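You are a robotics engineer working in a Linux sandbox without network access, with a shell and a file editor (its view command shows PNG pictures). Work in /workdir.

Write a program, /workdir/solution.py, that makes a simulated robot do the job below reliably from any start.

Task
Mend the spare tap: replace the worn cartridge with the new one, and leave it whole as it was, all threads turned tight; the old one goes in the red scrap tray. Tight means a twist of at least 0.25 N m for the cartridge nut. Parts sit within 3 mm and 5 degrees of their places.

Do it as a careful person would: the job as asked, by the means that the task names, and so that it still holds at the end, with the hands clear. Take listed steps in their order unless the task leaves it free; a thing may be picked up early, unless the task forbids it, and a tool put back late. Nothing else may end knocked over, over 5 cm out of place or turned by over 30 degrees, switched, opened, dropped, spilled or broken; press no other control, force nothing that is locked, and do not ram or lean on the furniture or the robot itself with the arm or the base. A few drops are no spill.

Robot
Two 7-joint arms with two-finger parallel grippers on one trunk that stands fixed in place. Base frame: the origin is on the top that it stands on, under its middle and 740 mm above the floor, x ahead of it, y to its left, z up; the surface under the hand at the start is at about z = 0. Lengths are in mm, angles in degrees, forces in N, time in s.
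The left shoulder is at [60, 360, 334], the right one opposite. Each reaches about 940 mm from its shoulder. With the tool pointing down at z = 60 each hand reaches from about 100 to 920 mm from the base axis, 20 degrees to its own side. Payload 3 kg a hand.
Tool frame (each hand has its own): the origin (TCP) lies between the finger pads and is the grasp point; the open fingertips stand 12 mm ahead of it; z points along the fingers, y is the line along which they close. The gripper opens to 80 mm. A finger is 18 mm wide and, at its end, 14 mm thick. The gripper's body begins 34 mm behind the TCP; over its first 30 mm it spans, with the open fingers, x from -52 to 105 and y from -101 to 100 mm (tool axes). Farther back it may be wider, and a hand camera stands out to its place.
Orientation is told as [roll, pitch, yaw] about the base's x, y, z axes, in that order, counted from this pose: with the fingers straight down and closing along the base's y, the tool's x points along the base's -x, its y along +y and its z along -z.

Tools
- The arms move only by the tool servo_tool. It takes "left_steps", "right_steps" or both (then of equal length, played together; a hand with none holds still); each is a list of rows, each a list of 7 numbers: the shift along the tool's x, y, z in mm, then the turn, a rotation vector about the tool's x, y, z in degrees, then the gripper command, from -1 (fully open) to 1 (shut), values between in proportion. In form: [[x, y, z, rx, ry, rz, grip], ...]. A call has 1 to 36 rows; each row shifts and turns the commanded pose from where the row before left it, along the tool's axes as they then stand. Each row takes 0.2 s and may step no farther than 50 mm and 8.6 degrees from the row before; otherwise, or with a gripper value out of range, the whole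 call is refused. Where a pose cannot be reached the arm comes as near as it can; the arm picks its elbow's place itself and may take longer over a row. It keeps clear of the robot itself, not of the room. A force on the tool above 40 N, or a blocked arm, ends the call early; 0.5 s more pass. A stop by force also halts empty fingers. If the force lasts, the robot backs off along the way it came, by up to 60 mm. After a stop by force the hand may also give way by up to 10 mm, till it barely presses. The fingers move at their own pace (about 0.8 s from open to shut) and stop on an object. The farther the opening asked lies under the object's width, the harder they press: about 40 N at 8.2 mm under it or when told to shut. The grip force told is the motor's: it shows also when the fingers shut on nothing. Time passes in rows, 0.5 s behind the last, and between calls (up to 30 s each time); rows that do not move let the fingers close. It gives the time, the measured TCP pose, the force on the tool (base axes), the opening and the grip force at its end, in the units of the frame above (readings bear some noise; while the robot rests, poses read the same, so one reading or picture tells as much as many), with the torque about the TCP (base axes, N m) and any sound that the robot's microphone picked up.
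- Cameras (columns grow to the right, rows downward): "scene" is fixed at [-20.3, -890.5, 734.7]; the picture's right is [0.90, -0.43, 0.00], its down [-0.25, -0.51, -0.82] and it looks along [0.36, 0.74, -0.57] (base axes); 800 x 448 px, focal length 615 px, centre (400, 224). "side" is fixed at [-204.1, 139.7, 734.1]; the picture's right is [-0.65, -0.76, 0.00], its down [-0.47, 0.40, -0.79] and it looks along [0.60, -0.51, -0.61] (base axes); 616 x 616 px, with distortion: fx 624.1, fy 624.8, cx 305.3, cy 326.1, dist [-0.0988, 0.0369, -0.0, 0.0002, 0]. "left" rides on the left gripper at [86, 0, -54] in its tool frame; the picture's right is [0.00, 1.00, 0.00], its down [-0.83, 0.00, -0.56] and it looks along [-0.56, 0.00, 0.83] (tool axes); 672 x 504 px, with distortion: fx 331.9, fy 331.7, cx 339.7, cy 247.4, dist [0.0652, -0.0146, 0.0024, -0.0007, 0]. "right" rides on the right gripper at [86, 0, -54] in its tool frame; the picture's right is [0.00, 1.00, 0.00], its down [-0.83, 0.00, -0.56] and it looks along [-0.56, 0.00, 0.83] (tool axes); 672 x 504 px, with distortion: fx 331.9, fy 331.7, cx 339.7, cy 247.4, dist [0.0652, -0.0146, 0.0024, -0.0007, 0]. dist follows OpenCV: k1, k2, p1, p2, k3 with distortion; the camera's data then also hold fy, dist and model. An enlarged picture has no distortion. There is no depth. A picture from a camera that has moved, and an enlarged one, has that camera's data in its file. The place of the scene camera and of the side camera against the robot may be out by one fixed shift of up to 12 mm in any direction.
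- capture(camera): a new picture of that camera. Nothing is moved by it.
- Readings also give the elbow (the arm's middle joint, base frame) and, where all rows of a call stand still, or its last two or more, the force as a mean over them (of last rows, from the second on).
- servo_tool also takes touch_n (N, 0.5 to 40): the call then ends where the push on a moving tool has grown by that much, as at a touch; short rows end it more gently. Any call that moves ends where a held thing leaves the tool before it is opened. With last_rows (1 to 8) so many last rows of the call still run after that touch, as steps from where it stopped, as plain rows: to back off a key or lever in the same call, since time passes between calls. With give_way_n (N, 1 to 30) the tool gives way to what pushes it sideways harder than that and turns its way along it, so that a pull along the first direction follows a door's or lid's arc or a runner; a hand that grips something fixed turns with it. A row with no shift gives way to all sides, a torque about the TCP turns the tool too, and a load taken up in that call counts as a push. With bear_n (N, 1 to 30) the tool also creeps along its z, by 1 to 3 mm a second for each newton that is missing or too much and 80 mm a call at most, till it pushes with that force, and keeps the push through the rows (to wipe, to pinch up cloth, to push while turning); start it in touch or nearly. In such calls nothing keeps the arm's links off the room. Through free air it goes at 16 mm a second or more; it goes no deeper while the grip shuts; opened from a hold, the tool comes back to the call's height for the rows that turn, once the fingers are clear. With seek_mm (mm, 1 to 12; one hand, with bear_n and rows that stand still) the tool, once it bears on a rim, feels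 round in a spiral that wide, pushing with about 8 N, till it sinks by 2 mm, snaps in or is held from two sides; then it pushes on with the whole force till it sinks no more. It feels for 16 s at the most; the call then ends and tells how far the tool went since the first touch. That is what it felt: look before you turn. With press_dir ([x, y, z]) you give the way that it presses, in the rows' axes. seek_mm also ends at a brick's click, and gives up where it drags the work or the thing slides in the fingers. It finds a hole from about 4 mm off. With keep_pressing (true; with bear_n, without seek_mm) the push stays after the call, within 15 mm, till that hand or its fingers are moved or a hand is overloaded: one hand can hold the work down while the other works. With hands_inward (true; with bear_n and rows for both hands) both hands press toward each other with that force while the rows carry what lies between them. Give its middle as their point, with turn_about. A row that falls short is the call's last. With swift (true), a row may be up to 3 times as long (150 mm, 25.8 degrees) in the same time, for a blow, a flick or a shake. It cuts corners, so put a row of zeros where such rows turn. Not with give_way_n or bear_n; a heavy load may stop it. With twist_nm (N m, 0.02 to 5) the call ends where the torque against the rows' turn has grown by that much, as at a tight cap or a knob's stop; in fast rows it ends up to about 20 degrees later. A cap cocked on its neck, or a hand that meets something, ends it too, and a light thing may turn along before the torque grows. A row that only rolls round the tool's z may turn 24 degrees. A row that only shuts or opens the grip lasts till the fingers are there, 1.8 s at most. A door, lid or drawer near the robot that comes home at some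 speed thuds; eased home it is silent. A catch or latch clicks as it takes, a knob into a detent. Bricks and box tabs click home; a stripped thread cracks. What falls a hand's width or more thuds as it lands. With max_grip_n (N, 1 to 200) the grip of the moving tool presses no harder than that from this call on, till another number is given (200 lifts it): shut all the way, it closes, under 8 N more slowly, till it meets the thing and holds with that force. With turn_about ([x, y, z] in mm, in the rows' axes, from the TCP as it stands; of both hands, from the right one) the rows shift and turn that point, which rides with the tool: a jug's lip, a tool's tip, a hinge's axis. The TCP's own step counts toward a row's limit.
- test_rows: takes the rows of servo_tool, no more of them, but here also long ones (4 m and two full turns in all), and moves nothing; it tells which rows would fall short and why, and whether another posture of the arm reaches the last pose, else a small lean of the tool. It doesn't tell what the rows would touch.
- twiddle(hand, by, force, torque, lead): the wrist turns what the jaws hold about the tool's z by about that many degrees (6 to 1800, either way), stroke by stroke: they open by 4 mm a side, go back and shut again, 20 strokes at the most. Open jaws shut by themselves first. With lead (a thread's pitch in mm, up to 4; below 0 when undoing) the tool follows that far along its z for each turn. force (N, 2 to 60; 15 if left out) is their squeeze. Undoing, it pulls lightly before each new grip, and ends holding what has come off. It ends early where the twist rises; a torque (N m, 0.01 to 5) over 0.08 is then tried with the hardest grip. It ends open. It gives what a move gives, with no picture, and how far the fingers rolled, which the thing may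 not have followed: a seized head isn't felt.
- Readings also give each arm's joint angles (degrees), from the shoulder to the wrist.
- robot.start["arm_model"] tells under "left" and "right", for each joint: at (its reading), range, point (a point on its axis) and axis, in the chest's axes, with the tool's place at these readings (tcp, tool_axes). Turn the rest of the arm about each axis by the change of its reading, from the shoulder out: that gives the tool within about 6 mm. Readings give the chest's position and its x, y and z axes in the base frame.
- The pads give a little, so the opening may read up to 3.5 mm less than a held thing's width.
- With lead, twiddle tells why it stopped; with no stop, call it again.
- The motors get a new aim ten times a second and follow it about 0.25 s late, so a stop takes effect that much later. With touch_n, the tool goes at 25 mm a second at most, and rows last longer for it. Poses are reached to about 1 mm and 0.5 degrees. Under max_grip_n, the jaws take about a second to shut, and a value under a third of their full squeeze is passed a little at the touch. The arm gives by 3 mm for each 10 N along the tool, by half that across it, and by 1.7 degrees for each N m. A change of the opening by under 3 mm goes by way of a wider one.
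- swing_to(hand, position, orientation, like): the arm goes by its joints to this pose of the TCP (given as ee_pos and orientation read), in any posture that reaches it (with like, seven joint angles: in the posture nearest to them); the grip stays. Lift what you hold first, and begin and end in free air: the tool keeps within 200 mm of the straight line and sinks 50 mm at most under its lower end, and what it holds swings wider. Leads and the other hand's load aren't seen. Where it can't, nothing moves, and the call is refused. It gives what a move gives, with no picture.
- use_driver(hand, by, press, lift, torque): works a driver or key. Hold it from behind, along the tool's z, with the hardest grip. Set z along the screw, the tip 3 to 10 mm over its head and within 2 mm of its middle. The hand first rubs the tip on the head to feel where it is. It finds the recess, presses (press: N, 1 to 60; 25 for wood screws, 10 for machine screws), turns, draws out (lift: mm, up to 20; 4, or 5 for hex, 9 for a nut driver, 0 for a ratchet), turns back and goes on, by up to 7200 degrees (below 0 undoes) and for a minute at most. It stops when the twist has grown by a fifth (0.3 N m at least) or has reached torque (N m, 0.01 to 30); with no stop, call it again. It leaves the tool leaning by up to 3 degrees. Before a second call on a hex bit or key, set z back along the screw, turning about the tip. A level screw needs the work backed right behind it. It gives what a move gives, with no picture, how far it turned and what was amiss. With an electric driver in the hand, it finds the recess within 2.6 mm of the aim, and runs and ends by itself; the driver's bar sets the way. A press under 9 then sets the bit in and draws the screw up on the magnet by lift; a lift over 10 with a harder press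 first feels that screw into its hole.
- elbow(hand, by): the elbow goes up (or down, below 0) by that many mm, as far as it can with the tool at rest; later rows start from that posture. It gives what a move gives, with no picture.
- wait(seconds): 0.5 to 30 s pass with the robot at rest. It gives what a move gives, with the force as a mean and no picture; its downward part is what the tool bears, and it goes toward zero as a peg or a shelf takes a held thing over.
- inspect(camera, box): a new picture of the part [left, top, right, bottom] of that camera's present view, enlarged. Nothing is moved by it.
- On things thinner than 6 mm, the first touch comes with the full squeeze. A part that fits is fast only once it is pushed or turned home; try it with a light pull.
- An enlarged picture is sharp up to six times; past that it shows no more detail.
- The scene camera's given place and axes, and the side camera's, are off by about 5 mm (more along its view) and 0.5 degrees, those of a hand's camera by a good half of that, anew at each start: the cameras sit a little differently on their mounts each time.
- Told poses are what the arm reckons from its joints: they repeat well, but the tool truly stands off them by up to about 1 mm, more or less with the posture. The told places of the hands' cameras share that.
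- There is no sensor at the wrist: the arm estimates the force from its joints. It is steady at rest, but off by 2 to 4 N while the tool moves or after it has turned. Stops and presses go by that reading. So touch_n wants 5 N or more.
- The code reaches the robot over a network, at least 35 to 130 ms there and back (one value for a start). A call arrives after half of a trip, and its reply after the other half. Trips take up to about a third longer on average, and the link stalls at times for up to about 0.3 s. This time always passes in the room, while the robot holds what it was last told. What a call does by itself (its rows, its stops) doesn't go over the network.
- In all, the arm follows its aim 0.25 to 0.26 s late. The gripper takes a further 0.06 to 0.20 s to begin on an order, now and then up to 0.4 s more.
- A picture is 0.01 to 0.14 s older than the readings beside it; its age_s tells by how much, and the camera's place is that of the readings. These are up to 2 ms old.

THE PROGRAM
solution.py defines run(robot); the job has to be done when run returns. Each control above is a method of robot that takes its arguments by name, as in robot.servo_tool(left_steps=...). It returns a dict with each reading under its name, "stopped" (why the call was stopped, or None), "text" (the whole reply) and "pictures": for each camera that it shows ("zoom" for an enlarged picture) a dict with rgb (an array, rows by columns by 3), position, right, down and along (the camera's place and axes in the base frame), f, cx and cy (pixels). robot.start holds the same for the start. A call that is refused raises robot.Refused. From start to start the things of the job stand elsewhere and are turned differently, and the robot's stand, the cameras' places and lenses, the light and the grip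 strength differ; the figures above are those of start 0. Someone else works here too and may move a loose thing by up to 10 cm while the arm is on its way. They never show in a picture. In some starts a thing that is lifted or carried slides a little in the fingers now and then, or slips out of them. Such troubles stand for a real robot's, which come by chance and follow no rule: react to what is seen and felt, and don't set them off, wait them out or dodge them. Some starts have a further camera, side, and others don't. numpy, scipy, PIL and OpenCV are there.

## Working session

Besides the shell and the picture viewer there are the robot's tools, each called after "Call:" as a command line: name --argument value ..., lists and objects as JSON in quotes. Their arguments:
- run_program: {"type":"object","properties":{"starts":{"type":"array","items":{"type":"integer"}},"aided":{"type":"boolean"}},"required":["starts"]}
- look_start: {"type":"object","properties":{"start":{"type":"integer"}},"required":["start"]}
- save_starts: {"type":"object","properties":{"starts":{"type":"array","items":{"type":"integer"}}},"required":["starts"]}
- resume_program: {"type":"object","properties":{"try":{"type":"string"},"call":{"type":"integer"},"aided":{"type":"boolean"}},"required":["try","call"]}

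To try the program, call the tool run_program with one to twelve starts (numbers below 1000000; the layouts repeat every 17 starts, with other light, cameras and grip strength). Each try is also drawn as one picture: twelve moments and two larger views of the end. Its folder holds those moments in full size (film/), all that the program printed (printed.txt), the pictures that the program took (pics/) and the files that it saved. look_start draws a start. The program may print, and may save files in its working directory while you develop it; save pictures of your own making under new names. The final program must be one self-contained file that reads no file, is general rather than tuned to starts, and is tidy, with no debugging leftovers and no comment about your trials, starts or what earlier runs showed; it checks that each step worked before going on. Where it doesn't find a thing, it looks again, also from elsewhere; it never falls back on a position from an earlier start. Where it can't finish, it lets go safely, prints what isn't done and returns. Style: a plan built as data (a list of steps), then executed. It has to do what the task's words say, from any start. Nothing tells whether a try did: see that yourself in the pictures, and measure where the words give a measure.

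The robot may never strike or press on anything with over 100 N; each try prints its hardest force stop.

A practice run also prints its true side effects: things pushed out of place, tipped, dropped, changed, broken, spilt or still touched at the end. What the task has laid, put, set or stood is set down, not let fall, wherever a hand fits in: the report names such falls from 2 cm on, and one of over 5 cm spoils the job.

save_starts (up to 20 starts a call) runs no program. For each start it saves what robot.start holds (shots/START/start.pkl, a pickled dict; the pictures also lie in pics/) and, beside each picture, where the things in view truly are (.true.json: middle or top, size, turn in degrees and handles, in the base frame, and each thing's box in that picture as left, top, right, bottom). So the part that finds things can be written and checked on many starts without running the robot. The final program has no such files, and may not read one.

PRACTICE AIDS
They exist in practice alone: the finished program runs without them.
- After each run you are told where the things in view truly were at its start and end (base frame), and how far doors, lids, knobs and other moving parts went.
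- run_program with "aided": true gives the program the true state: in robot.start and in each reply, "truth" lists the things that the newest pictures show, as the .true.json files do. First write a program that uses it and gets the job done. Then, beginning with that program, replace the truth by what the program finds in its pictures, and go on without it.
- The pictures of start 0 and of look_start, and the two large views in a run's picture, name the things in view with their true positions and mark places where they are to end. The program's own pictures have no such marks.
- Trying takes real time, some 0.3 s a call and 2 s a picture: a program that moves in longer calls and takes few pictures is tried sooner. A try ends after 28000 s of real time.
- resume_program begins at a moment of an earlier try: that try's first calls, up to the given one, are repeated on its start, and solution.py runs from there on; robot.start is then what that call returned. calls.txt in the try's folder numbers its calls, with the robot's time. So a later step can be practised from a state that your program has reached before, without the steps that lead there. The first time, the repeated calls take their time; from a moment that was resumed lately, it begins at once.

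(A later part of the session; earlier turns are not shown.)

```bash
cd /workdir && cat src/f_*.py src/g_*.py
```

```text
# ---------------------------------------------------------------- looking for things

# The camera's x and y high above the bench, and the hand's yaw there.
LOOKOUTS = [(250, -150, 0), (400, -190, -180), (300, 80, 0), (480, -20, -180)]


def overhead(x, y, yaw):
    tool = tool_pose((0, 0, 0), yaw, lean=28)
    return shift(*(x, y, 450) - moved(tool, CAMERA)) @ tool


def attitudes(thing, most_tilt):
    for tilt, spin in thing.postures:
        count = max(1, round(22 * math.sin(math.radians(tilt)))) if thing.postures is ANY_TILT else 24
        for yaw in np.arange(count) * 360 / count if tilt <= most_tilt else ():
            yield turn(pitch=tilt, yaw=yaw) @ turn(yaw=spin)


class Scout(Bench):
    """Finds the things, and keeps track of them."""

    def __init__(self, robot):
        super().__init__(robot)
        self.eye = Eye(self.arm)
        self.first_views = {}   # lookout -> what it showed before anything was touched

    def view_from(self, tools, *detail):
        """A list with the view from the first of these tool poses that can be reached, or an empty one."""
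        for tool in itertools.islice((tool for tool in tools if crowding(tool) < 10 and self.is_clear([tool, tool], 20)), 8):
            way = self.way_to(tool)
            if way:
                self.arm.move(*way)
                view = self.eye.look(*detail)
                if self.held:
                    view.cover(self.held.shape, view.tool @ self.hold)
                return [view]
        return []

    def overview(self, x, y, yaw):
        return [view for dx, dy in ((60, 0), (0, 60), (-50, 0), (0, -60))
                for view in self.view_from([overhead(x + dx, y + dy, yaw)])]

    def look_around(self, point, radius, stations):
        """Close views of a point; each station is a turn from the easiest yaw and a height above it."""
        views = []
        for angle, height in stations:
            tools = (toward_open_space(tool_pose(point + (0, 0, height + rise), easiest_yaw(point) + share * angle), aside)
                     for share in (1, 0.75, 0.5) for aside in (0, 35, 70) for rise in (0, 45, 90))
            views += self.view_from(tools, point, radius)
        return views

    def find_tap(self):
        """Look down on the bench from two sides at least; the tap is known by its lever's dots and its outline."""
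        whole = Shape(*(Shape(thing.shape, at=shift(z=thing.seat)) for thing in (TAP, DOME, LEVER)))
        found = [(0.4, None)]
        for lookout in LOOKOUTS:
            views = self.overview(*lookout)
            if len(views) < 3:
                continue
            self.first_views[lookout] = views
            for red, blue in find_dots(views, (*lookout[:2], LEVER.seat + DOTS[0, 2]), 300, 1.0)[:6]:
                pose = shift(*(red + blue)[:2] / 2) @ turn(yaw=bearing(red - blue) - 90)
                found.append((np.median([refine(whole, pose, [view], [], (3, 3, 3, 0, 0, 8)).share for view in views]), pose))
            pose = max(found, key=lambda entry: entry[0])[1]
            if pose is not None and len(self.first_views) > 1:
                return self.note_tap(pose)
        raise Unfinished("the tap is not to be seen")

    def note_tap(self, pose):
        self.poses.update({thing: raised(pose, thing.seat) for thing in (TAP, WORN, NUT, DOME, LEVER)})

    def measure_tap(self):
        """Seeing the lever's dots from all round gives both the tap's place and the camera's own error."""
        top = moved(self.poses[LEVER], DOTS.mean(axis=0))
        far_views = [view for views in self.first_views.values() for view in views]

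        def sightings(views):
            return [(view, dots) for view in views for dots in find_dots([view], top, 22, 0.2)[:1]]

        near = []
        for stations in (((115, 110), (55, 60), (0, 130), (-55, 60), (-110, 90)), ((-85, 70), (-25, 90), (85, 70))):
            near += sightings(self.look_around(top, 55, stations))
            if len(near) >= 4:
                break
        else:
            raise Unfinished("the lever's dots cannot be made out from close by")
        self.eye.mount, lever = calibrate(sightings(far_views) + near, self.poses[LEVER])
        self.note_tap(raised(lever, -lever[2, 3]))
        for view in far_views:
            view.remount()

    def map_bench(self):
        """Find the tray and the new cartridge; all else that stands up is clutter."""
        self.clutter = np.vstack([relief(views) for views in self.first_views.values()])
        self.thin_clutter()
        for thing in (TRAY, NEW):
            if not any(self.pick_out(thing, lookout, views) for lookout, views in self.first_views.items()):
                self.search(thing)
            self.thin_clutter()

    def thin_clutter(self):
        """Drop the points on the robot and on known things, and stray specks in the air."""
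        points = self.clutter[(length(self.clutter[:, :2] - IDLE_SHOULDER) > 150) & (length(self.clutter[:, :2]) > 100)]
        for shape, pose in self.bodies():
            points = points[shape.distance(moved(inverse(pose), points)) > 25]
        self.clutter = points[cKDTree(points).query_ball_point(points, 50, return_length=True) > points[:, 2] / 8]

    def search(self, thing, near=None):
        """Find a thing anew: near a place, else from the lookouts or on the tap."""
        if near is not None and self.examine(thing, near):
            return
        for lookout in LOOKOUTS + LOOKOUTS[:2]:
            views = self.overview(*lookout)
            for view, other in itertools.product(views, set(self.poses) - {TAP, TRAY}):
                view.cover(other.shape, self.poses[other])
            if views and self.pick_out(thing, lookout, views):
                return
            if thing is not TRAY and lookout == LOOKOUTS[0] and self.examine(thing, self.poses[TAP][:3, 3]):
                return
        raise Unfinished(f"the {thing.name} is not to be seen")

    def pick_out(self, thing, lookout, views):
        """Whether the thing is found at any of the places that these views from a lookout point to."""
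        if thing is TRAY:
            return self.note(TRAY, find_tray(views, lookout, 400))
        earlier = [] if thing is NEW else self.first_views.get(lookout, [])
        return any(self.examine(thing, place)
                   for place in likely_places(thing, views, earlier if len(earlier) == len(views) else []))

    def examine(self, thing, place):
        """Whether close views from three sides show the thing, in any attitude, about this place."""
        shape, tap = thing.shape, self.poses[TAP]
        if length(place[:2] - tap[:2, 3]) < 35:
            middle = moved(tap, (0, 0, 115))
            guesses = [self.seat_of(thing) @ attitude for attitude in attitudes(thing, 50)]
            offsets = lattice(span(12, 3), span(12, 3), np.arange(0, thing.entry - thing.seat + 6, 3))
        else:
            middle = np.array([*place[:2], 20])
            guesses = [shift(*middle[:2] - moved(attitude, shape.middle)[:2], -lowest(shape, attitude)) @ attitude
                       for attitude in attitudes(thing, 180)]
            offsets = lattice(span(36, 3), span(36, 3), (0, 4, 9))
        views = self.look_around(middle, shape.radius + 45, ((100, 70), (0, 70), (-100, 70)))
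        if len(views) < 2:
            return False
        pose = locate(thing, guesses, offsets, views, self.bodies(thing), (3, 3, 3, 8, 8, 8))
        if pose is not None:
            rests = (settled(shape, pose, floor) for floor in (0, TRAY_FLOOR, thing.seat))
            rest = min(rests, key=lambda rest: mismatch(shape, rest, pose))
            pose = rest if mismatch(shape, rest, pose) < 3.5 else pose
        return self.note(thing, pose)

    def note(self, thing, pose):
        self.poses.pop(thing, None)
        if pose is not None:
            self.poses[thing] = pose
        return pose is not None

    def confirm(self, thing):
        """Look at a thing from where the hand is, and put its place right."""
        pose = self.poses[thing]
        view = self.eye.look(moved(pose, thing.shape.middle), thing.shape.radius + 25)
        offsets = lattice(span(12, 1.5), span(12, 1.5), [0])
        if not self.note(thing, locate(thing, [pose], offsets, [view], self.bodies(thing), (3, 3, 0, 0, 0, 8))):
            raise Mishap("it is not where it was expected")

    def check_bench(self):
        """Glance over the loose things, and look for any that is no longer in its place."""
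        loose = [thing for thing, pose in self.poses.items() if thing is not TAP and not self.on_tap(pose)]
        places = np.array([self.poses[thing][:3, 3] for thing in loose])
        middle = (places.min(axis=0) + places.max(axis=0)) / 2
        tools = (toward_open_space(overhead(*middle[:2], yaw), aside) for aside in (0, 60, 120) for yaw in (-45, -90, 0))
        for view in self.view_from(tools, middle, length(places - middle).max() + 90):
            for thing in loose:
                if not self.still_there(thing, view):
                    print(f"  {thing.name}: it is not seen in its place")
                    del self.poses[thing]
        for thing, place in zip(loose, places):
            if thing not in self.poses:
                self.search(thing, None if thing is TRAY else place)

    def still_there(self, thing, view):
        pose = self.poses[thing]
        if thing is TRAY:
            seen = find_tray([view], pose[:2, 3], 150)
            return seen is not None and length((seen - pose)[:2, 3]) < 14
        return refine(thing.shape, pose, [view], self.bodies(thing), (2, 2, 0, 0, 0, 3)).share > 0.28

    def measure_hold(self):
        """See how the held thing sits in the fingers. Gives the view, with the thing covered, or None."""
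        thing, view = self.held, self.eye.look()
        tool = view.tool
        guesses = [tool @ turn(pitch=pitch) @ self.hold @ turn(yaw=spin)
                   for pitch in span(48, 8) for spin in (span(12, 12) if thing is LEVER else [0])]
        offsets = lattice(span(15, 1.5), [0], span(15, 1.5) + 4.5) @ tool[:3, :3].T
        pose = locate(thing, guesses, offsets, [view], [], (3, 1, 3, 1.5, 6, 5), tool)
        if pose is None:
            return None
        unslid = tool @ self.hold
        unslid = unslid @ turn(yaw=bearing((inverse(unslid) @ pose)[:3, 0]))
        if mismatch(thing.shape, unslid, pose) < 3:
            pose = refine(thing.shape, unslid, [view], [], (2, 2, 0.3, 0.15, 0.15, 4), unslid).pose
        self.hold = inverse(tool) @ pose
        self.square_up_stem()
        view.cover(thing.shape, pose)
        return view

    def square_up_stem(self):
        """A cartridge that is held by the flats of its stem lies square to the fingers."""
        if self.held.shape is CARTRIDGE and self.arm.width < self.held.grip_width + 0.5:
            self.hold = self.hold @ turn(yaw=wrapped(bearing(self.hold[1, :2]), period=90))


# ---------------------------------------------------------------- handling

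HOVER = 70.0   # how far behind its grip the hand stops to look


def opening_for(thing):
    return min(thing.grip_width + 20, FULLY_OPEN)


class Hands(Scout):
    """Picks things up and puts them down without touching anything else."""

    def grips(self, thing, drawback):
        """Tool poses in the thing's frame, the best first; `drawback` is the caller's own cost of each."""
        pose, points = self.poses[thing], self.obstacles(thing)
        hand, ranked = hand_shape(opening_for(thing)), []
        for yaw, lean in itertools.product(range(0, 360, 15), range(-180, 180, 5)):
            grip = tool_pose((0, 0, thing.grip_height), yaw, lean)
            tool = pose @ grip
            slant = 180 - tilt_of(tool)
            if slant > 58 or abs(tool[2, 1]) > 0.3 or (lean % 15 and tilt_of(pose) < 45):
                continue
            cost = abs(lean) + 0.3 * slant + 1.5 * crowding(tool) + 0.04 * abs(tool_yaw(tool) - tool_yaw(self.arm.aim))
            if thing.shape is CARTRIDGE:
                cost += min(4 * abs(wrapped(yaw, period=90)), 75)
            ranked.append((cost + drawback(grip), grip))
        ranked.sort(key=lambda entry: entry[0])
        for first in range(0, len(ranked), 40):
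            batch = []
            for cost, grip in ranked[first:first + 40]:
                gap = min(clearance(hand, backed_off(pose @ grip, back), points) for back in (0, 20, 45))
                if min(gap, lowest(hand, pose @ grip), clearance(hand, grip, thing.shape.cloud)) > 1.5:
                    batch.append((cost + 1.2 * max(0, 12 - gap), grip))
            yield from (grip for _, grip in sorted(batch, key=lambda entry: entry[0]))

    def lift_needed(self, thing, pose):
        return max(thing.entry + 18 - lowest(thing.shape, pose), 10) if self.on_tap(pose) else 30

    def grasp(self, thing, drawback):
        """Look at the thing from just above, then shut the fingers on it."""
        arm, pose = self.arm, self.poses[thing]
        rise = self.lift_needed(thing, pose)
        tool = self.go_to_first(((backed_off(pose @ grip, HOVER), [pose @ grip, raised(pose @ grip, rise)], pose @ grip)
                                 for grip in self.grips(thing, drawback)), "it")
        self.confirm(thing)
        if mismatch(thing.shape, pose, self.poses[thing]) > 5:
            raise Misplaced("it has shifted")
        tool = self.poses[thing] @ inverse(pose) @ tool
        arm.fingers(opening_for(thing))
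        arm.move(backed_off(tool, 50), step=20)
        if arm.feel(tool, force=9) > 3:
            raise Mishap("the fingers met something on the way to it")
        self.shut_on(thing)

    def shut_on(self, thing):
        self.arm.fingers(0)
        if not -4 < self.arm.width - thing.grip_width < 4.5:
            raise Mishap("the fingers did not shut on it")
        hold = inverse(self.arm.pose) @ self.poses.pop(thing)
        self.held, self.hold = thing, shift(y=-moved(hold, (0, 0, thing.grip_height))[1]) @ hold
        self.square_up_stem()

    def has_hold(self):
        return self.held is not None and self.arm.width > 0.6 * self.held.grip_width

    def check_hold(self):
        if not self.has_hold():
            raise Mishap("it slipped out")

    def let_go(self, floor):
        """Open the fingers, back away from what they held, and see that it stays."""
        thing, self.held = self.held, None
        self.poses[thing] = settled(thing.shape, self.arm.pose @ self.hold, floor)
        self.arm.fingers(opening_for(thing))
        self.arm.move(backed_off(self.arm.aim, HOVER), step=25)
        self.arm.fingers(FULLY_OPEN)
        self.confirm(thing)

    def free_spots(self):
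        """Places on the table with room around them, the handiest first."""
        tap = self.poses[TAP][:2, 3]
        spots = tap + lattice(span(220, 10), span(220, 10), [0])[:, :2]
        to_trunk, to_idle_arm, to_own_arm = (length(spots - part) for part in ((0, 0), IDLE_SHOULDER, OWN_SHOULDER))
        room = cKDTree(self.obstacles()[:, :2]).query(spots)[0]
        usable = (room > 32) & (spots[:, 0] > 45) & (to_trunk > 125) & (to_idle_arm > 200) & (abs(to_own_arm - 550) < 228)
        strain = np.maximum(0, [260 - to_idle_arm, 200 - to_trunk, 130 - spots[:, 0], 2 * (to_own_arm - 720)]).sum(axis=0)
        chosen = []
        for i in np.argsort(0.08 * length(spots - tap) + 0.3 * strain - np.minimum(room, 70)):
            if usable[i] and len(chosen) < 60 and all(length(spots[i] - spot) > 15 for spot in chosen):
                chosen.append(spots[i])
        return chosen

    def resting_tools(self, spots, floor):
        """Tool poses that rest the held thing on one of the spots, as near to upright and with as much room as can be."""
        thing, obstacles = self.held, self.obstacles(*([TRAY] if floor else []))
        hand, now = hand_shape(opening_for(thing)), tool_yaw(self.arm.aim)
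        upright = math.degrees(math.atan2(self.hold[0, 2], -self.hold[2, 2]))
        wishes = [(0, 9)] + [(tilt, 4) for tilt in (0, 8, -8, 16, -16, 90, -90, 100, -100)]
        for (tilt, margin), spot in itertools.product(wishes, spots):
            lean, points, ranked = wrapped(upright + tilt), obstacles[length(obstacles[:, :2] - spot) < 260], []
            for yaw in now + np.arange(0, 360, 10) if abs(lean) < 58 else ():
                tool = tool_pose((0, 0, 0), yaw, lean)
                tool = shift(*spot - (tool @ self.hold)[:2, 3], floor - lowest(thing.shape, tool @ self.hold)) @ tool
                riders = [(thing.shape, tool @ self.hold), (hand, tool)]
                if (crowding(tool) < 10 and lowest(hand, tool) > floor + 1.5
                        and all(clearance(shape, raised(pose, rise), points) > margin for rise in (0, 35) for shape, pose in riders)):
                    gap = min(25, *(clearance(shape, pose, points) for shape, pose in riders))
                    ranked.append((0.04 * abs(tool_yaw(tool) - now) + self.awkwardness(thing, tool @ self.hold) - gap, tool))
            yield from (tool for _, tool in sorted(ranked, key=lambda entry: entry[0])[::3][:3])

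    def awkwardness(self, thing, pose):
        """How hard it is to pick a thing up from this pose by the grip that suits the tap best."""
        tap = self.poses[TAP]
        yaw = easiest_yaw(tap[:3, 3]) + bearing(pose[:3, 0]) - bearing(tap[:3, 0])
        return 0 if thing.round else 0.3 * crowding(tool_pose(pose[:3, 3], yaw))

    def set_down(self, on=None):
        """Rest the held thing on a free spot of the table, or in the middle of the tray."""
        thing, arm = self.held, self.arm
        spots, floor = ([self.poses[TRAY][:2, 3]], TRAY_FLOOR) if on is TRAY else (self.free_spots(), 0.0)
        for _ in range(3):
            before = self.hold
            self.go_to_first(((raised(tool, 40), [raised(tool, -3), backed_off(tool, HOVER)], None)
                              for tool in self.resting_tools(spots, floor)), "a place for it")
            view = self.measure_hold()
            if view is None or tilt_of(inverse(before) @ self.hold) < 4:
                break
        if on is TRAY and view and not self.still_there(TRAY, view):
            del self.poses[TRAY]
            self.search(TRAY)
            raise Misplaced("the tray was not seen under it")
        doubt = 0 if view else 18
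        gap = lowest(thing.shape, arm.pose @ self.hold) - floor
        target = raised(arm.aim, -gap - 1.5 - doubt)
        arm.move(raised(target, 12 + 2 * doubt), step=15)
        if arm.feel(target, force=7, step=3) > 8 + 2 * doubt:
            raise Mishap("something is in its way")
        self.check_hold()
        self.let_go(floor)

    def recover(self, thing):
        """After a mishap: get the hand clear, and forget where the thing was unless it is still held."""
        arm = self.arm
        arm.play([arm.aim] * 3)
        if not self.has_hold():
            self.held = None
            self.poses.pop(thing, None)
            if arm.opening == 0 and arm.width > 3:
                arm.fingers(arm.width + 15)
        with suppress(Mishap):
            back = arm.aim if self.held else backed_off(arm.aim, 40)
            arm.move(back, raised(back, max(0, 175 - back[2, 3])), step=20)
        if not self.held:
            arm.fingers(FULLY_OPEN)

    def stand_down(self):
        """Put down whatever is held, and get the hand clear."""
        thing, arm = self.held, self.arm
        with suppress(Mishap):
            if self.has_hold():
                self.set_down()
        with suppress(Mishap):
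            if self.has_hold():
                arm.feel(raised(arm.aim, -arm.aim[2, 3]), force=7)
        self.held = None
        with suppress(Mishap):
            self.recover(thing)
```

```bash
cd /workdir && cat src/h_*.py; cat dev/tail.py
```

```text
# ---------------------------------------------------------------- the job

def rolled(start, angle, step=23):
    """Rows that turn the hand about its own axis, anticlockwise for an angle above 0."""
    count = max(1, math.ceil(abs(angle) / step))
    return [start @ turn(yaw=-angle * row / count) for row in range(count + 1)]


class Repair(Hands):
    """The steps that the plan is made of."""

    def __init__(self, robot):
        super().__init__(robot)
        self.stroke = None     # the yaws between which the hand can turn the nut
        self.fast = set()      # parts that were felt to go home
        self.misses = 0        # times running that a part did not go onto the tap

    def clear_idle_arm(self):
        away = -135.0
        position = moved(shift(*IDLE_SHOULDER) @ turn(yaw=away), (450, 0, 430))
        reply = self.robot.swing_to(hand="right", position=position.tolist(), orientation=[0, 0, away],
                                    like=[away, -15, 0, 120, 0, 70, 0])
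        if length(reply["right_ee_pos"] - position) > 50:
            raise Unfinished("the right arm did not get out of the way")
        self.arm.fingers(FULLY_OPEN)

    def find_stroke(self):
        nut = moved(self.seat_of(NUT), (0, 0, NUT.grip_height - 2))
        middle = easiest_yaw(nut)
        for half in (110, 80, 55, 45, 35, 25):
            sweep = [tool_pose(nut, middle + side * (half + 3)) for side in (0, -1, 1)]
            if self.way_to(tool_pose(nut + (0, 0, 120), middle), *sweep):
                self.stroke = (middle - half, middle + half)
                return
        raise Unfinished("the hand has no room to turn the nut")

    def take_off(self, thing):
        self.persist(thing, self.is_aside, self.set_down)

    def scrap(self, thing):
        self.persist(thing, self.is_scrapped, lambda: self.set_down(on=TRAY))

    def fit(self, thing):
        def drawback(grip):
            """Grips that would need an awkward yaw at the tap come later."""
            yaw = tool_yaw(self.seat_of(thing) @ grip)
            return 0 if thing.round else np.clip(2 * max(self.stroke[0] - yaw, yaw - self.stroke[1]) + 10, 0, 50)

        self.persist(thing, self.is_fitted, self.put_on_tap, drawback)

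    def look_over(self):
        """With the hand lifted clear, see that the worn cartridge is still in the tray."""
        self.scrap(WORN)
        if self.arm.pose[2, 3] < 250:
            self.check_bench()

    def is_aside(self, thing):
        return abs(self.poses[thing][2, 3]) < 2 and tilt_of(self.poses[thing]) < 5

    def is_scrapped(self, thing):
        points = moved(inverse(self.poses[TRAY]) @ self.poses[thing], thing.shape.cloud)
        return np.abs(points[:, :2]).max() < 52 and points[:, 2].min() < TRAY_FLOOR + 3

    def is_fitted(self, thing):
        error = inverse(self.seat_of(thing)) @ self.poses[thing]
        return (thing in self.fast and length(error[:3, 3]) < 3 and tilt_of(error) < 4
                and (thing is not LEVER or abs(bearing(error[:3, 0])) < 3))

    def persist(self, thing, is_done, put, drawback=lambda grip: 0):
        """Pick the thing up and put it where it belongs, till it is seen to be there."""
        checked = False
        for _ in range(16):
            try:
                if not checked:
                    self.check_bench()
                    checked = True
                if self.held is None:
                    if thing not in self.poses:
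                        self.search(thing, near=self.arm.pose[:3, 3])
                    if is_done(thing):
                        return
                    self.pick_up(thing, drawback)
                put()
            except Misplaced as change:
                print(f"  {thing.name}: {change}")
            except Mishap as mishap:
                print(f"  {thing.name}: {mishap}")
                self.recover(thing)
        raise Unfinished(f"the {thing.name} could not be put in its place")

    def pick_up(self, thing, drawback):
        pose = self.poses[thing]
        self.fast.discard(thing)
        if thing is NUT and self.on_tap(pose) and pose[2, 3] < NUT.seat + THREAD_LENGTH + 1.5 and tilt_of(pose) < 5:
            self.unscrew()
        else:
            self.grasp(thing, drawback)
        self.arm.move(raised(self.arm.aim, self.lift_needed(thing, self.arm.pose @ self.hold)), step=14)
        self.check_hold()

    def tool_at_seat(self, seat):
        """The tool pose that puts the held thing in this seat."""
        if self.held.round:
            yaw = self.stroke[1] if self.held is NUT else np.mean(self.stroke)
            seat = seat @ turn(yaw=yaw - tool_yaw(seat @ inverse(self.hold)))
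        return seat @ inverse(self.hold)

    def seat_as_seen(self, thing, view):
        """The thing's seat, going by where the tap is in the same picture as the held thing."""
        stack = Shape(*(Shape(part.shape, at=pose) for part, pose in self.poses.items() if part is TAP or self.on_tap(pose)))
        fit = refine(stack, np.eye(4), [view], [], (0.6, 0.6, 0, 0, 0, 0))
        return (fit.pose if fit.share > 0.4 and length(fit.pose[:3, 3]) < 2.5 else np.eye(4)) @ self.seat_of(thing)

    def put_on_tap(self):
        """Lower the held thing into its seat, unless it is badly held for that."""
        thing, arm = self.held, self.arm
        above = thing.entry - thing.seat
        rest = THREAD_LENGTH if thing is NUT else 0
        tool, view = self.tool_at_seat(self.seat_of(thing)), None
        way = self.misses < 3 and tilt_of(tool) > 162 and self.way_to(raised(tool, above + 25), raised(tool, rest - 6))
        if way:
            arm.move(*way)
            view = self.measure_hold()
        if view:
            tool = self.tool_at_seat(self.seat_as_seen(thing, view))
        if not (view and tilt_of(tool) > 162 and arm.reaches([raised(tool, above + 25), raised(tool, rest - 5)])
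                and clearance(hand_shape(thing.grip_width), raised(tool, rest), self.obstacles()) > 0.5):
            return self.take_anew()
        if self.misses:
            tool = shift(*moved(turn(yaw=120 * self.misses), (0.8, 0, 0))) @ tool
        if tilt_of(inverse(arm.aim) @ tool) > 2:
            arm.move(raised(tool, above + 25))
        arm.move(raised(tool, above + 5), step=10)
        self.misses += 1
        arm.sounds.clear()
        short = arm.feel(raised(tool, rest - 4), force=10) - 4
        self.check_hold()
        if short > (5 if thing.snaps else 2.2):
            raise Mishap(f"it stopped {short:.0f} mm short of its seat")
        if thing is NUT:
            self.screw_down()
        elif thing.snaps:
            self.press_home(tool)
        self.misses = 0
        self.fast.add(thing)
        self.let_go(thing.seat)

    def take_anew(self):
        """Set the held thing down for a better grip; a cartridge's key is then looked for from all round."""
        thing, self.misses = self.held, 0
        self.set_down()
        if thing is NEW:
            self.search(thing, near=self.poses[thing][:3, 3])

    def press_home(self, tool):
        """Press till the catch is heard to take, then ease off."""
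        arm = self.arm
        start = arm.aim
        for depth in (4, 7, 10):
            arm.play([raised(start, -depth / 2), raised(start, -depth)])
            is_home = arm.sounds[-1:] == ["snap"] and arm.pose[2, 3] < tool[2, 3] + 2.5
            if is_home:
                break
        arm.play([raised(arm.aim, arm.pose[2, 3] - arm.aim[2, 3] - 1.5)])
        if not is_home:
            raise Mishap("it did not snap in")

    def nut_grip(self, yaw, height):
        return tool_pose(moved(self.poses[TAP], (0, 0, height + NUT.grip_height)), yaw)

    def regrip_nut(self, yaw, height):
        """Let go of the nut, whose foot is at this height, and take hold of it at another yaw."""
        arm = self.arm
        self.held, self.poses[NUT] = None, raised(self.poses[TAP], height)
        square = self.nut_grip(tool_yaw(arm.aim), height + 0.5)
        stop = arm.play([NUT.grip_width + 12, *glide(arm.aim, square), *rolled(square, yaw - tool_yaw(square))])
        if stop:
            raise Mishap(stop)
        arm.move(arm.aim)
        arm.play([self.nut_grip(yaw, height + 0.5)])
        self.shut_on(NUT)

    def unscrew(self):
        """Turn the nut stroke by stroke till it follows a light pull."""
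        arm, (first, last) = self.arm, self.stroke
        height = self.poses[NUT][2, 3]
        self.go_to_first([(self.nut_grip(first, height + HOVER), [], None)], "it")
        self.confirm(NUT)
        arm.move(self.nut_grip(first, height + 30))
        if arm.feel(self.nut_grip(first, height + 0.5), force=9) > 3:
            raise Mishap("the fingers met something on the way to it")
        self.shut_on(NUT)
        for _ in range(math.ceil(360 * (THREAD_TURNS + 2) / (last - first))):
            height = min(height + THREAD_PITCH * (last - first) / 360, NUT.seat + THREAD_LENGTH)
            arm.play(rolled(self.nut_grip(first, height + 1.5), last - first))
            before, slack = arm.pose[2, 3], arm.aim
            arm.play([raised(slack, 1.5), raised(slack, 3)])
            self.check_hold()
            if arm.pose[2, 3] - before > 1.8:
                return
            arm.play([raised(slack, -1)])
            self.regrip_nut(first, height)
        self.held = None
        raise Mishap("it does not come loose")

    def screw_down(self):
        """Run the nut down, then turn it slowly till it proves tight three times running.

        It is tight where the twist stops a turn, or holds the wrist back at its end.
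        """
        arm, (first, last) = self.arm, self.stroke
        yaw, turned, proofs = first, 0.0, 0
        while proofs < 3 and turned < 360 * (THREAD_TURNS + 2.5):
            height = NUT.seat + max(0, THREAD_LENGTH - THREAD_PITCH * turned / 360)
            if yaw < first + 15:
                self.regrip_nut(last, height)
                yaw = last
            free_run = 360 * (THREAD_TURNS - 0.1) - turned
            angle = min(max(free_run, 30), yaw - first)
            rows = rolled(self.nut_grip(yaw, height - 0.7), -angle, 23 if free_run > 30 else 5)
            stop = arm.play(rows, twist_nm=TIGHTENING_TWIST)
            self.check_hold()
            lag = tool_yaw(arm.pose) - (yaw - angle)
            is_tight = "torque" in stop if stop else lag / WRIST_GIVE > 1.2 * LEAST_TWIST
            yaw, turned, proofs = first if stop else yaw - angle, turned + angle - lag, proofs + 1 if is_tight else 0
        if proofs < 3 or turned < 360 * (THREAD_TURNS - 0.3):
            self.held = None
            raise Mishap(f"it did not run down and come tight as it should ({turned / 360:.1f} turns)")


PLAN = [
    ("turn the right arm out of the way", Repair.clear_idle_arm),
    ("find the tap", Repair.find_tap),
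    ("measure where the tap stands", Repair.measure_tap),
    ("find the scrap tray and the new cartridge", Repair.map_bench),
    ("find room to turn the nut", Repair.find_stroke),
    ("pull the lever off", Repair.take_off, LEVER),
    ("pull the dome off", Repair.take_off, DOME),
    ("unscrew the cartridge nut", Repair.take_off, NUT),
    ("put the worn cartridge in the scrap tray", Repair.scrap, WORN),
    ("put the new cartridge in", Repair.fit, NEW),
    ("screw the cartridge nut tight", Repair.fit, NUT),
    ("press the dome on", Repair.fit, DOME),
    ("press the lever on", Repair.fit, LEVER),
    ("lift the hand clear and look the bench over", Repair.look_over),
]


def run(robot):
    repair = Repair(robot)
    for number, (title, step, *arguments) in enumerate(PLAN):
        print(title)
        try:
            step(repair, *arguments)
        except (Unfinished, Mishap, robot.Refused) as reason:
            print(f"Stopped: {reason}. Not done: {'; '.join(title for title, *_ in PLAN[number:])}.")
            repair.stand_down()
            return
    print("The tap is mended.")


# ======== dev only: logs and picture dumps; the truth is stored but never used
import pickle, time, sys, os
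LOG=open('log.txt','w')
_print=print
def log(*a): _print(*a,file=LOG,flush=True)
def print(*a):
    log(*a)
    if a[0].startswith(('  ','Stopped','The tap')): _print(a[0][:110])
def fmt(P): return 'None' if P is None else '%s yaw %.1f tilt %.1f'%(P[:3,3].round(1).tolist(),bearing(P[:3,0]),tilt_of(P))
class Spy:
    def __init__(s,r): s.r=r; s.n=0; s.tests=0
    def __getattr__(s,k): return getattr(s.r,k)
    def test_rows(s,**k):
        r=s.r.test_rows(**k)
        if 'short' in r['text']: log('      ? fails',r['text'][:150].replace('\n',' '))
        return r
    def servo_tool(s,**k):
        r=s.r.servo_tool(**k); st=k.pop('left_steps')
        extra=[l[:90] for l in r['text'].split('\n') if not l.startswith(('left_','right_','chest','left joints','right joints','stops so'))]
        log('      .',sys._getframe(2).f_code.co_name,sys._getframe(3).f_code.co_name,len(st),k or '',r['left_ee_pos'],r['left_orientation'],'lag',(r['left_ee_pos']-JOB[0].arm.aim[:3,3]).round(1).tolist(),'F',np.round(r['left_contact_force']).tolist(),'Tz',r['left_ft_torque'][2],'w',r['left_width'],r['left_grasp_force'],extra)
        return r
    def inspect(s,**k):
        r=s.r.inspect(**k); j=JOB[0]; f=sys._getframe(2); names=[]; t=None
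        while f and f.f_code.co_name!='run':
            names.append(f.f_code.co_name); t=t or f.f_locals.get('thing'); f=f.f_back
        tag=[n for n in names if n in('find_tap','measure_tap','examine','search','confirm','check_bench','measure_hold')][0]
        tag=dict(find_tap='survey',measure_tap='calib',measure_hold='hold',check_bench='bench').get(tag,tag)
        if tag in('examine','search','confirm','hold'): tag+=' '+t.name
        pic=dict(r['pictures']['zoom']); pic.update(truth=r.get('truth'),tool=j.arm.pose,tag=tag,opening=j.arm.width,cast=j.eye.cast,mount=j.eye.mount,poses={k.name:v for k,v in j.poses.items()},hold=j.hold)
        pickle.dump(pic,open('v%03d_%s.pkl'%(s.n,tag.replace(' ','_')),'wb'))
        tn={'lever':'spare tap lever','dome':'tap dome'}.get(t.name,t.name) if t else None
        log('   picture',s.n,tag,[(o['centre'],o['yaw'],o['tilt']) for o in r.get('truth') or [] if o['name']==tn]); s.n+=1
        return r
JOB=[]; FITS=[]
def wrap(owner,name,after):
    f=owner[name] if isinstance(owner,dict) else getattr(owner,name)
    def g(*a,**k):
        t0=time.process_time(); r=f(*a,**k); after(r,*a,dt=time.process_time()-t0); return r
    owner.__setitem__(name,g) if isinstance(owner,dict) else setattr(owner,name,g)
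G=globals()
wrap(Bench,'__init__',lambda r,s,*a,dt:JOB.append(s))
wrap(G,'refine',lambda r,*a,dt:FITS.append(r))
wrap(G,'best_fit',lambda r,*a,dt:FITS.append(r))
wrap(G,'locate',lambda r,t,*a,dt:log('   locate',t.name,'OK' if r is not None else 'NO',fmt(FITS[-1].pose),'share %.2f ev %.0f %.1fs'%(*FITS[-1][1:],dt)))
wrap(G,'calibrate',lambda r,sg,*a,dt:log('   calibrate',len(sg),fmt(r[0]),'lever',fmt(r[1])))
wrap(G,'likely_places',lambda r,t,*a,dt:log('   places',t.name,np.round(r).tolist()))
wrap(G,'find_tray',lambda r,*a,dt:log('   tray',fmt(r)))
wrap(Scout,'still_there',lambda r,s,t,*a,dt:t is TRAY or log('   still',t.name,r,'%.2f'%FITS[-1].share))
wrap(Scout,'measure_hold',lambda r,s,dt:log('   hold',s.held.name,fmt(DOWN@s.hold)))
wrap(Scout,'thin_clutter',lambda r,s,dt:np.save('clutter.npy',s.clutter))
wrap(Scout,'search',lambda r,s,t,*a,dt:print('    found %s %s'%(t.name,fmt(s.poses[t]))))
wrap(Repair,'seat_as_seen',lambda r,s,t,*a,dt:log('   seat',t.name,fmt(FITS[-1].pose),'share %.2f'%FITS[-1].share,'stroke',np.round(s.stroke)))
_run=run
def run(robot):
    cv2.setNumThreads(1)
    _run(Spy(robot)); log('cpu',time.process_time())
```

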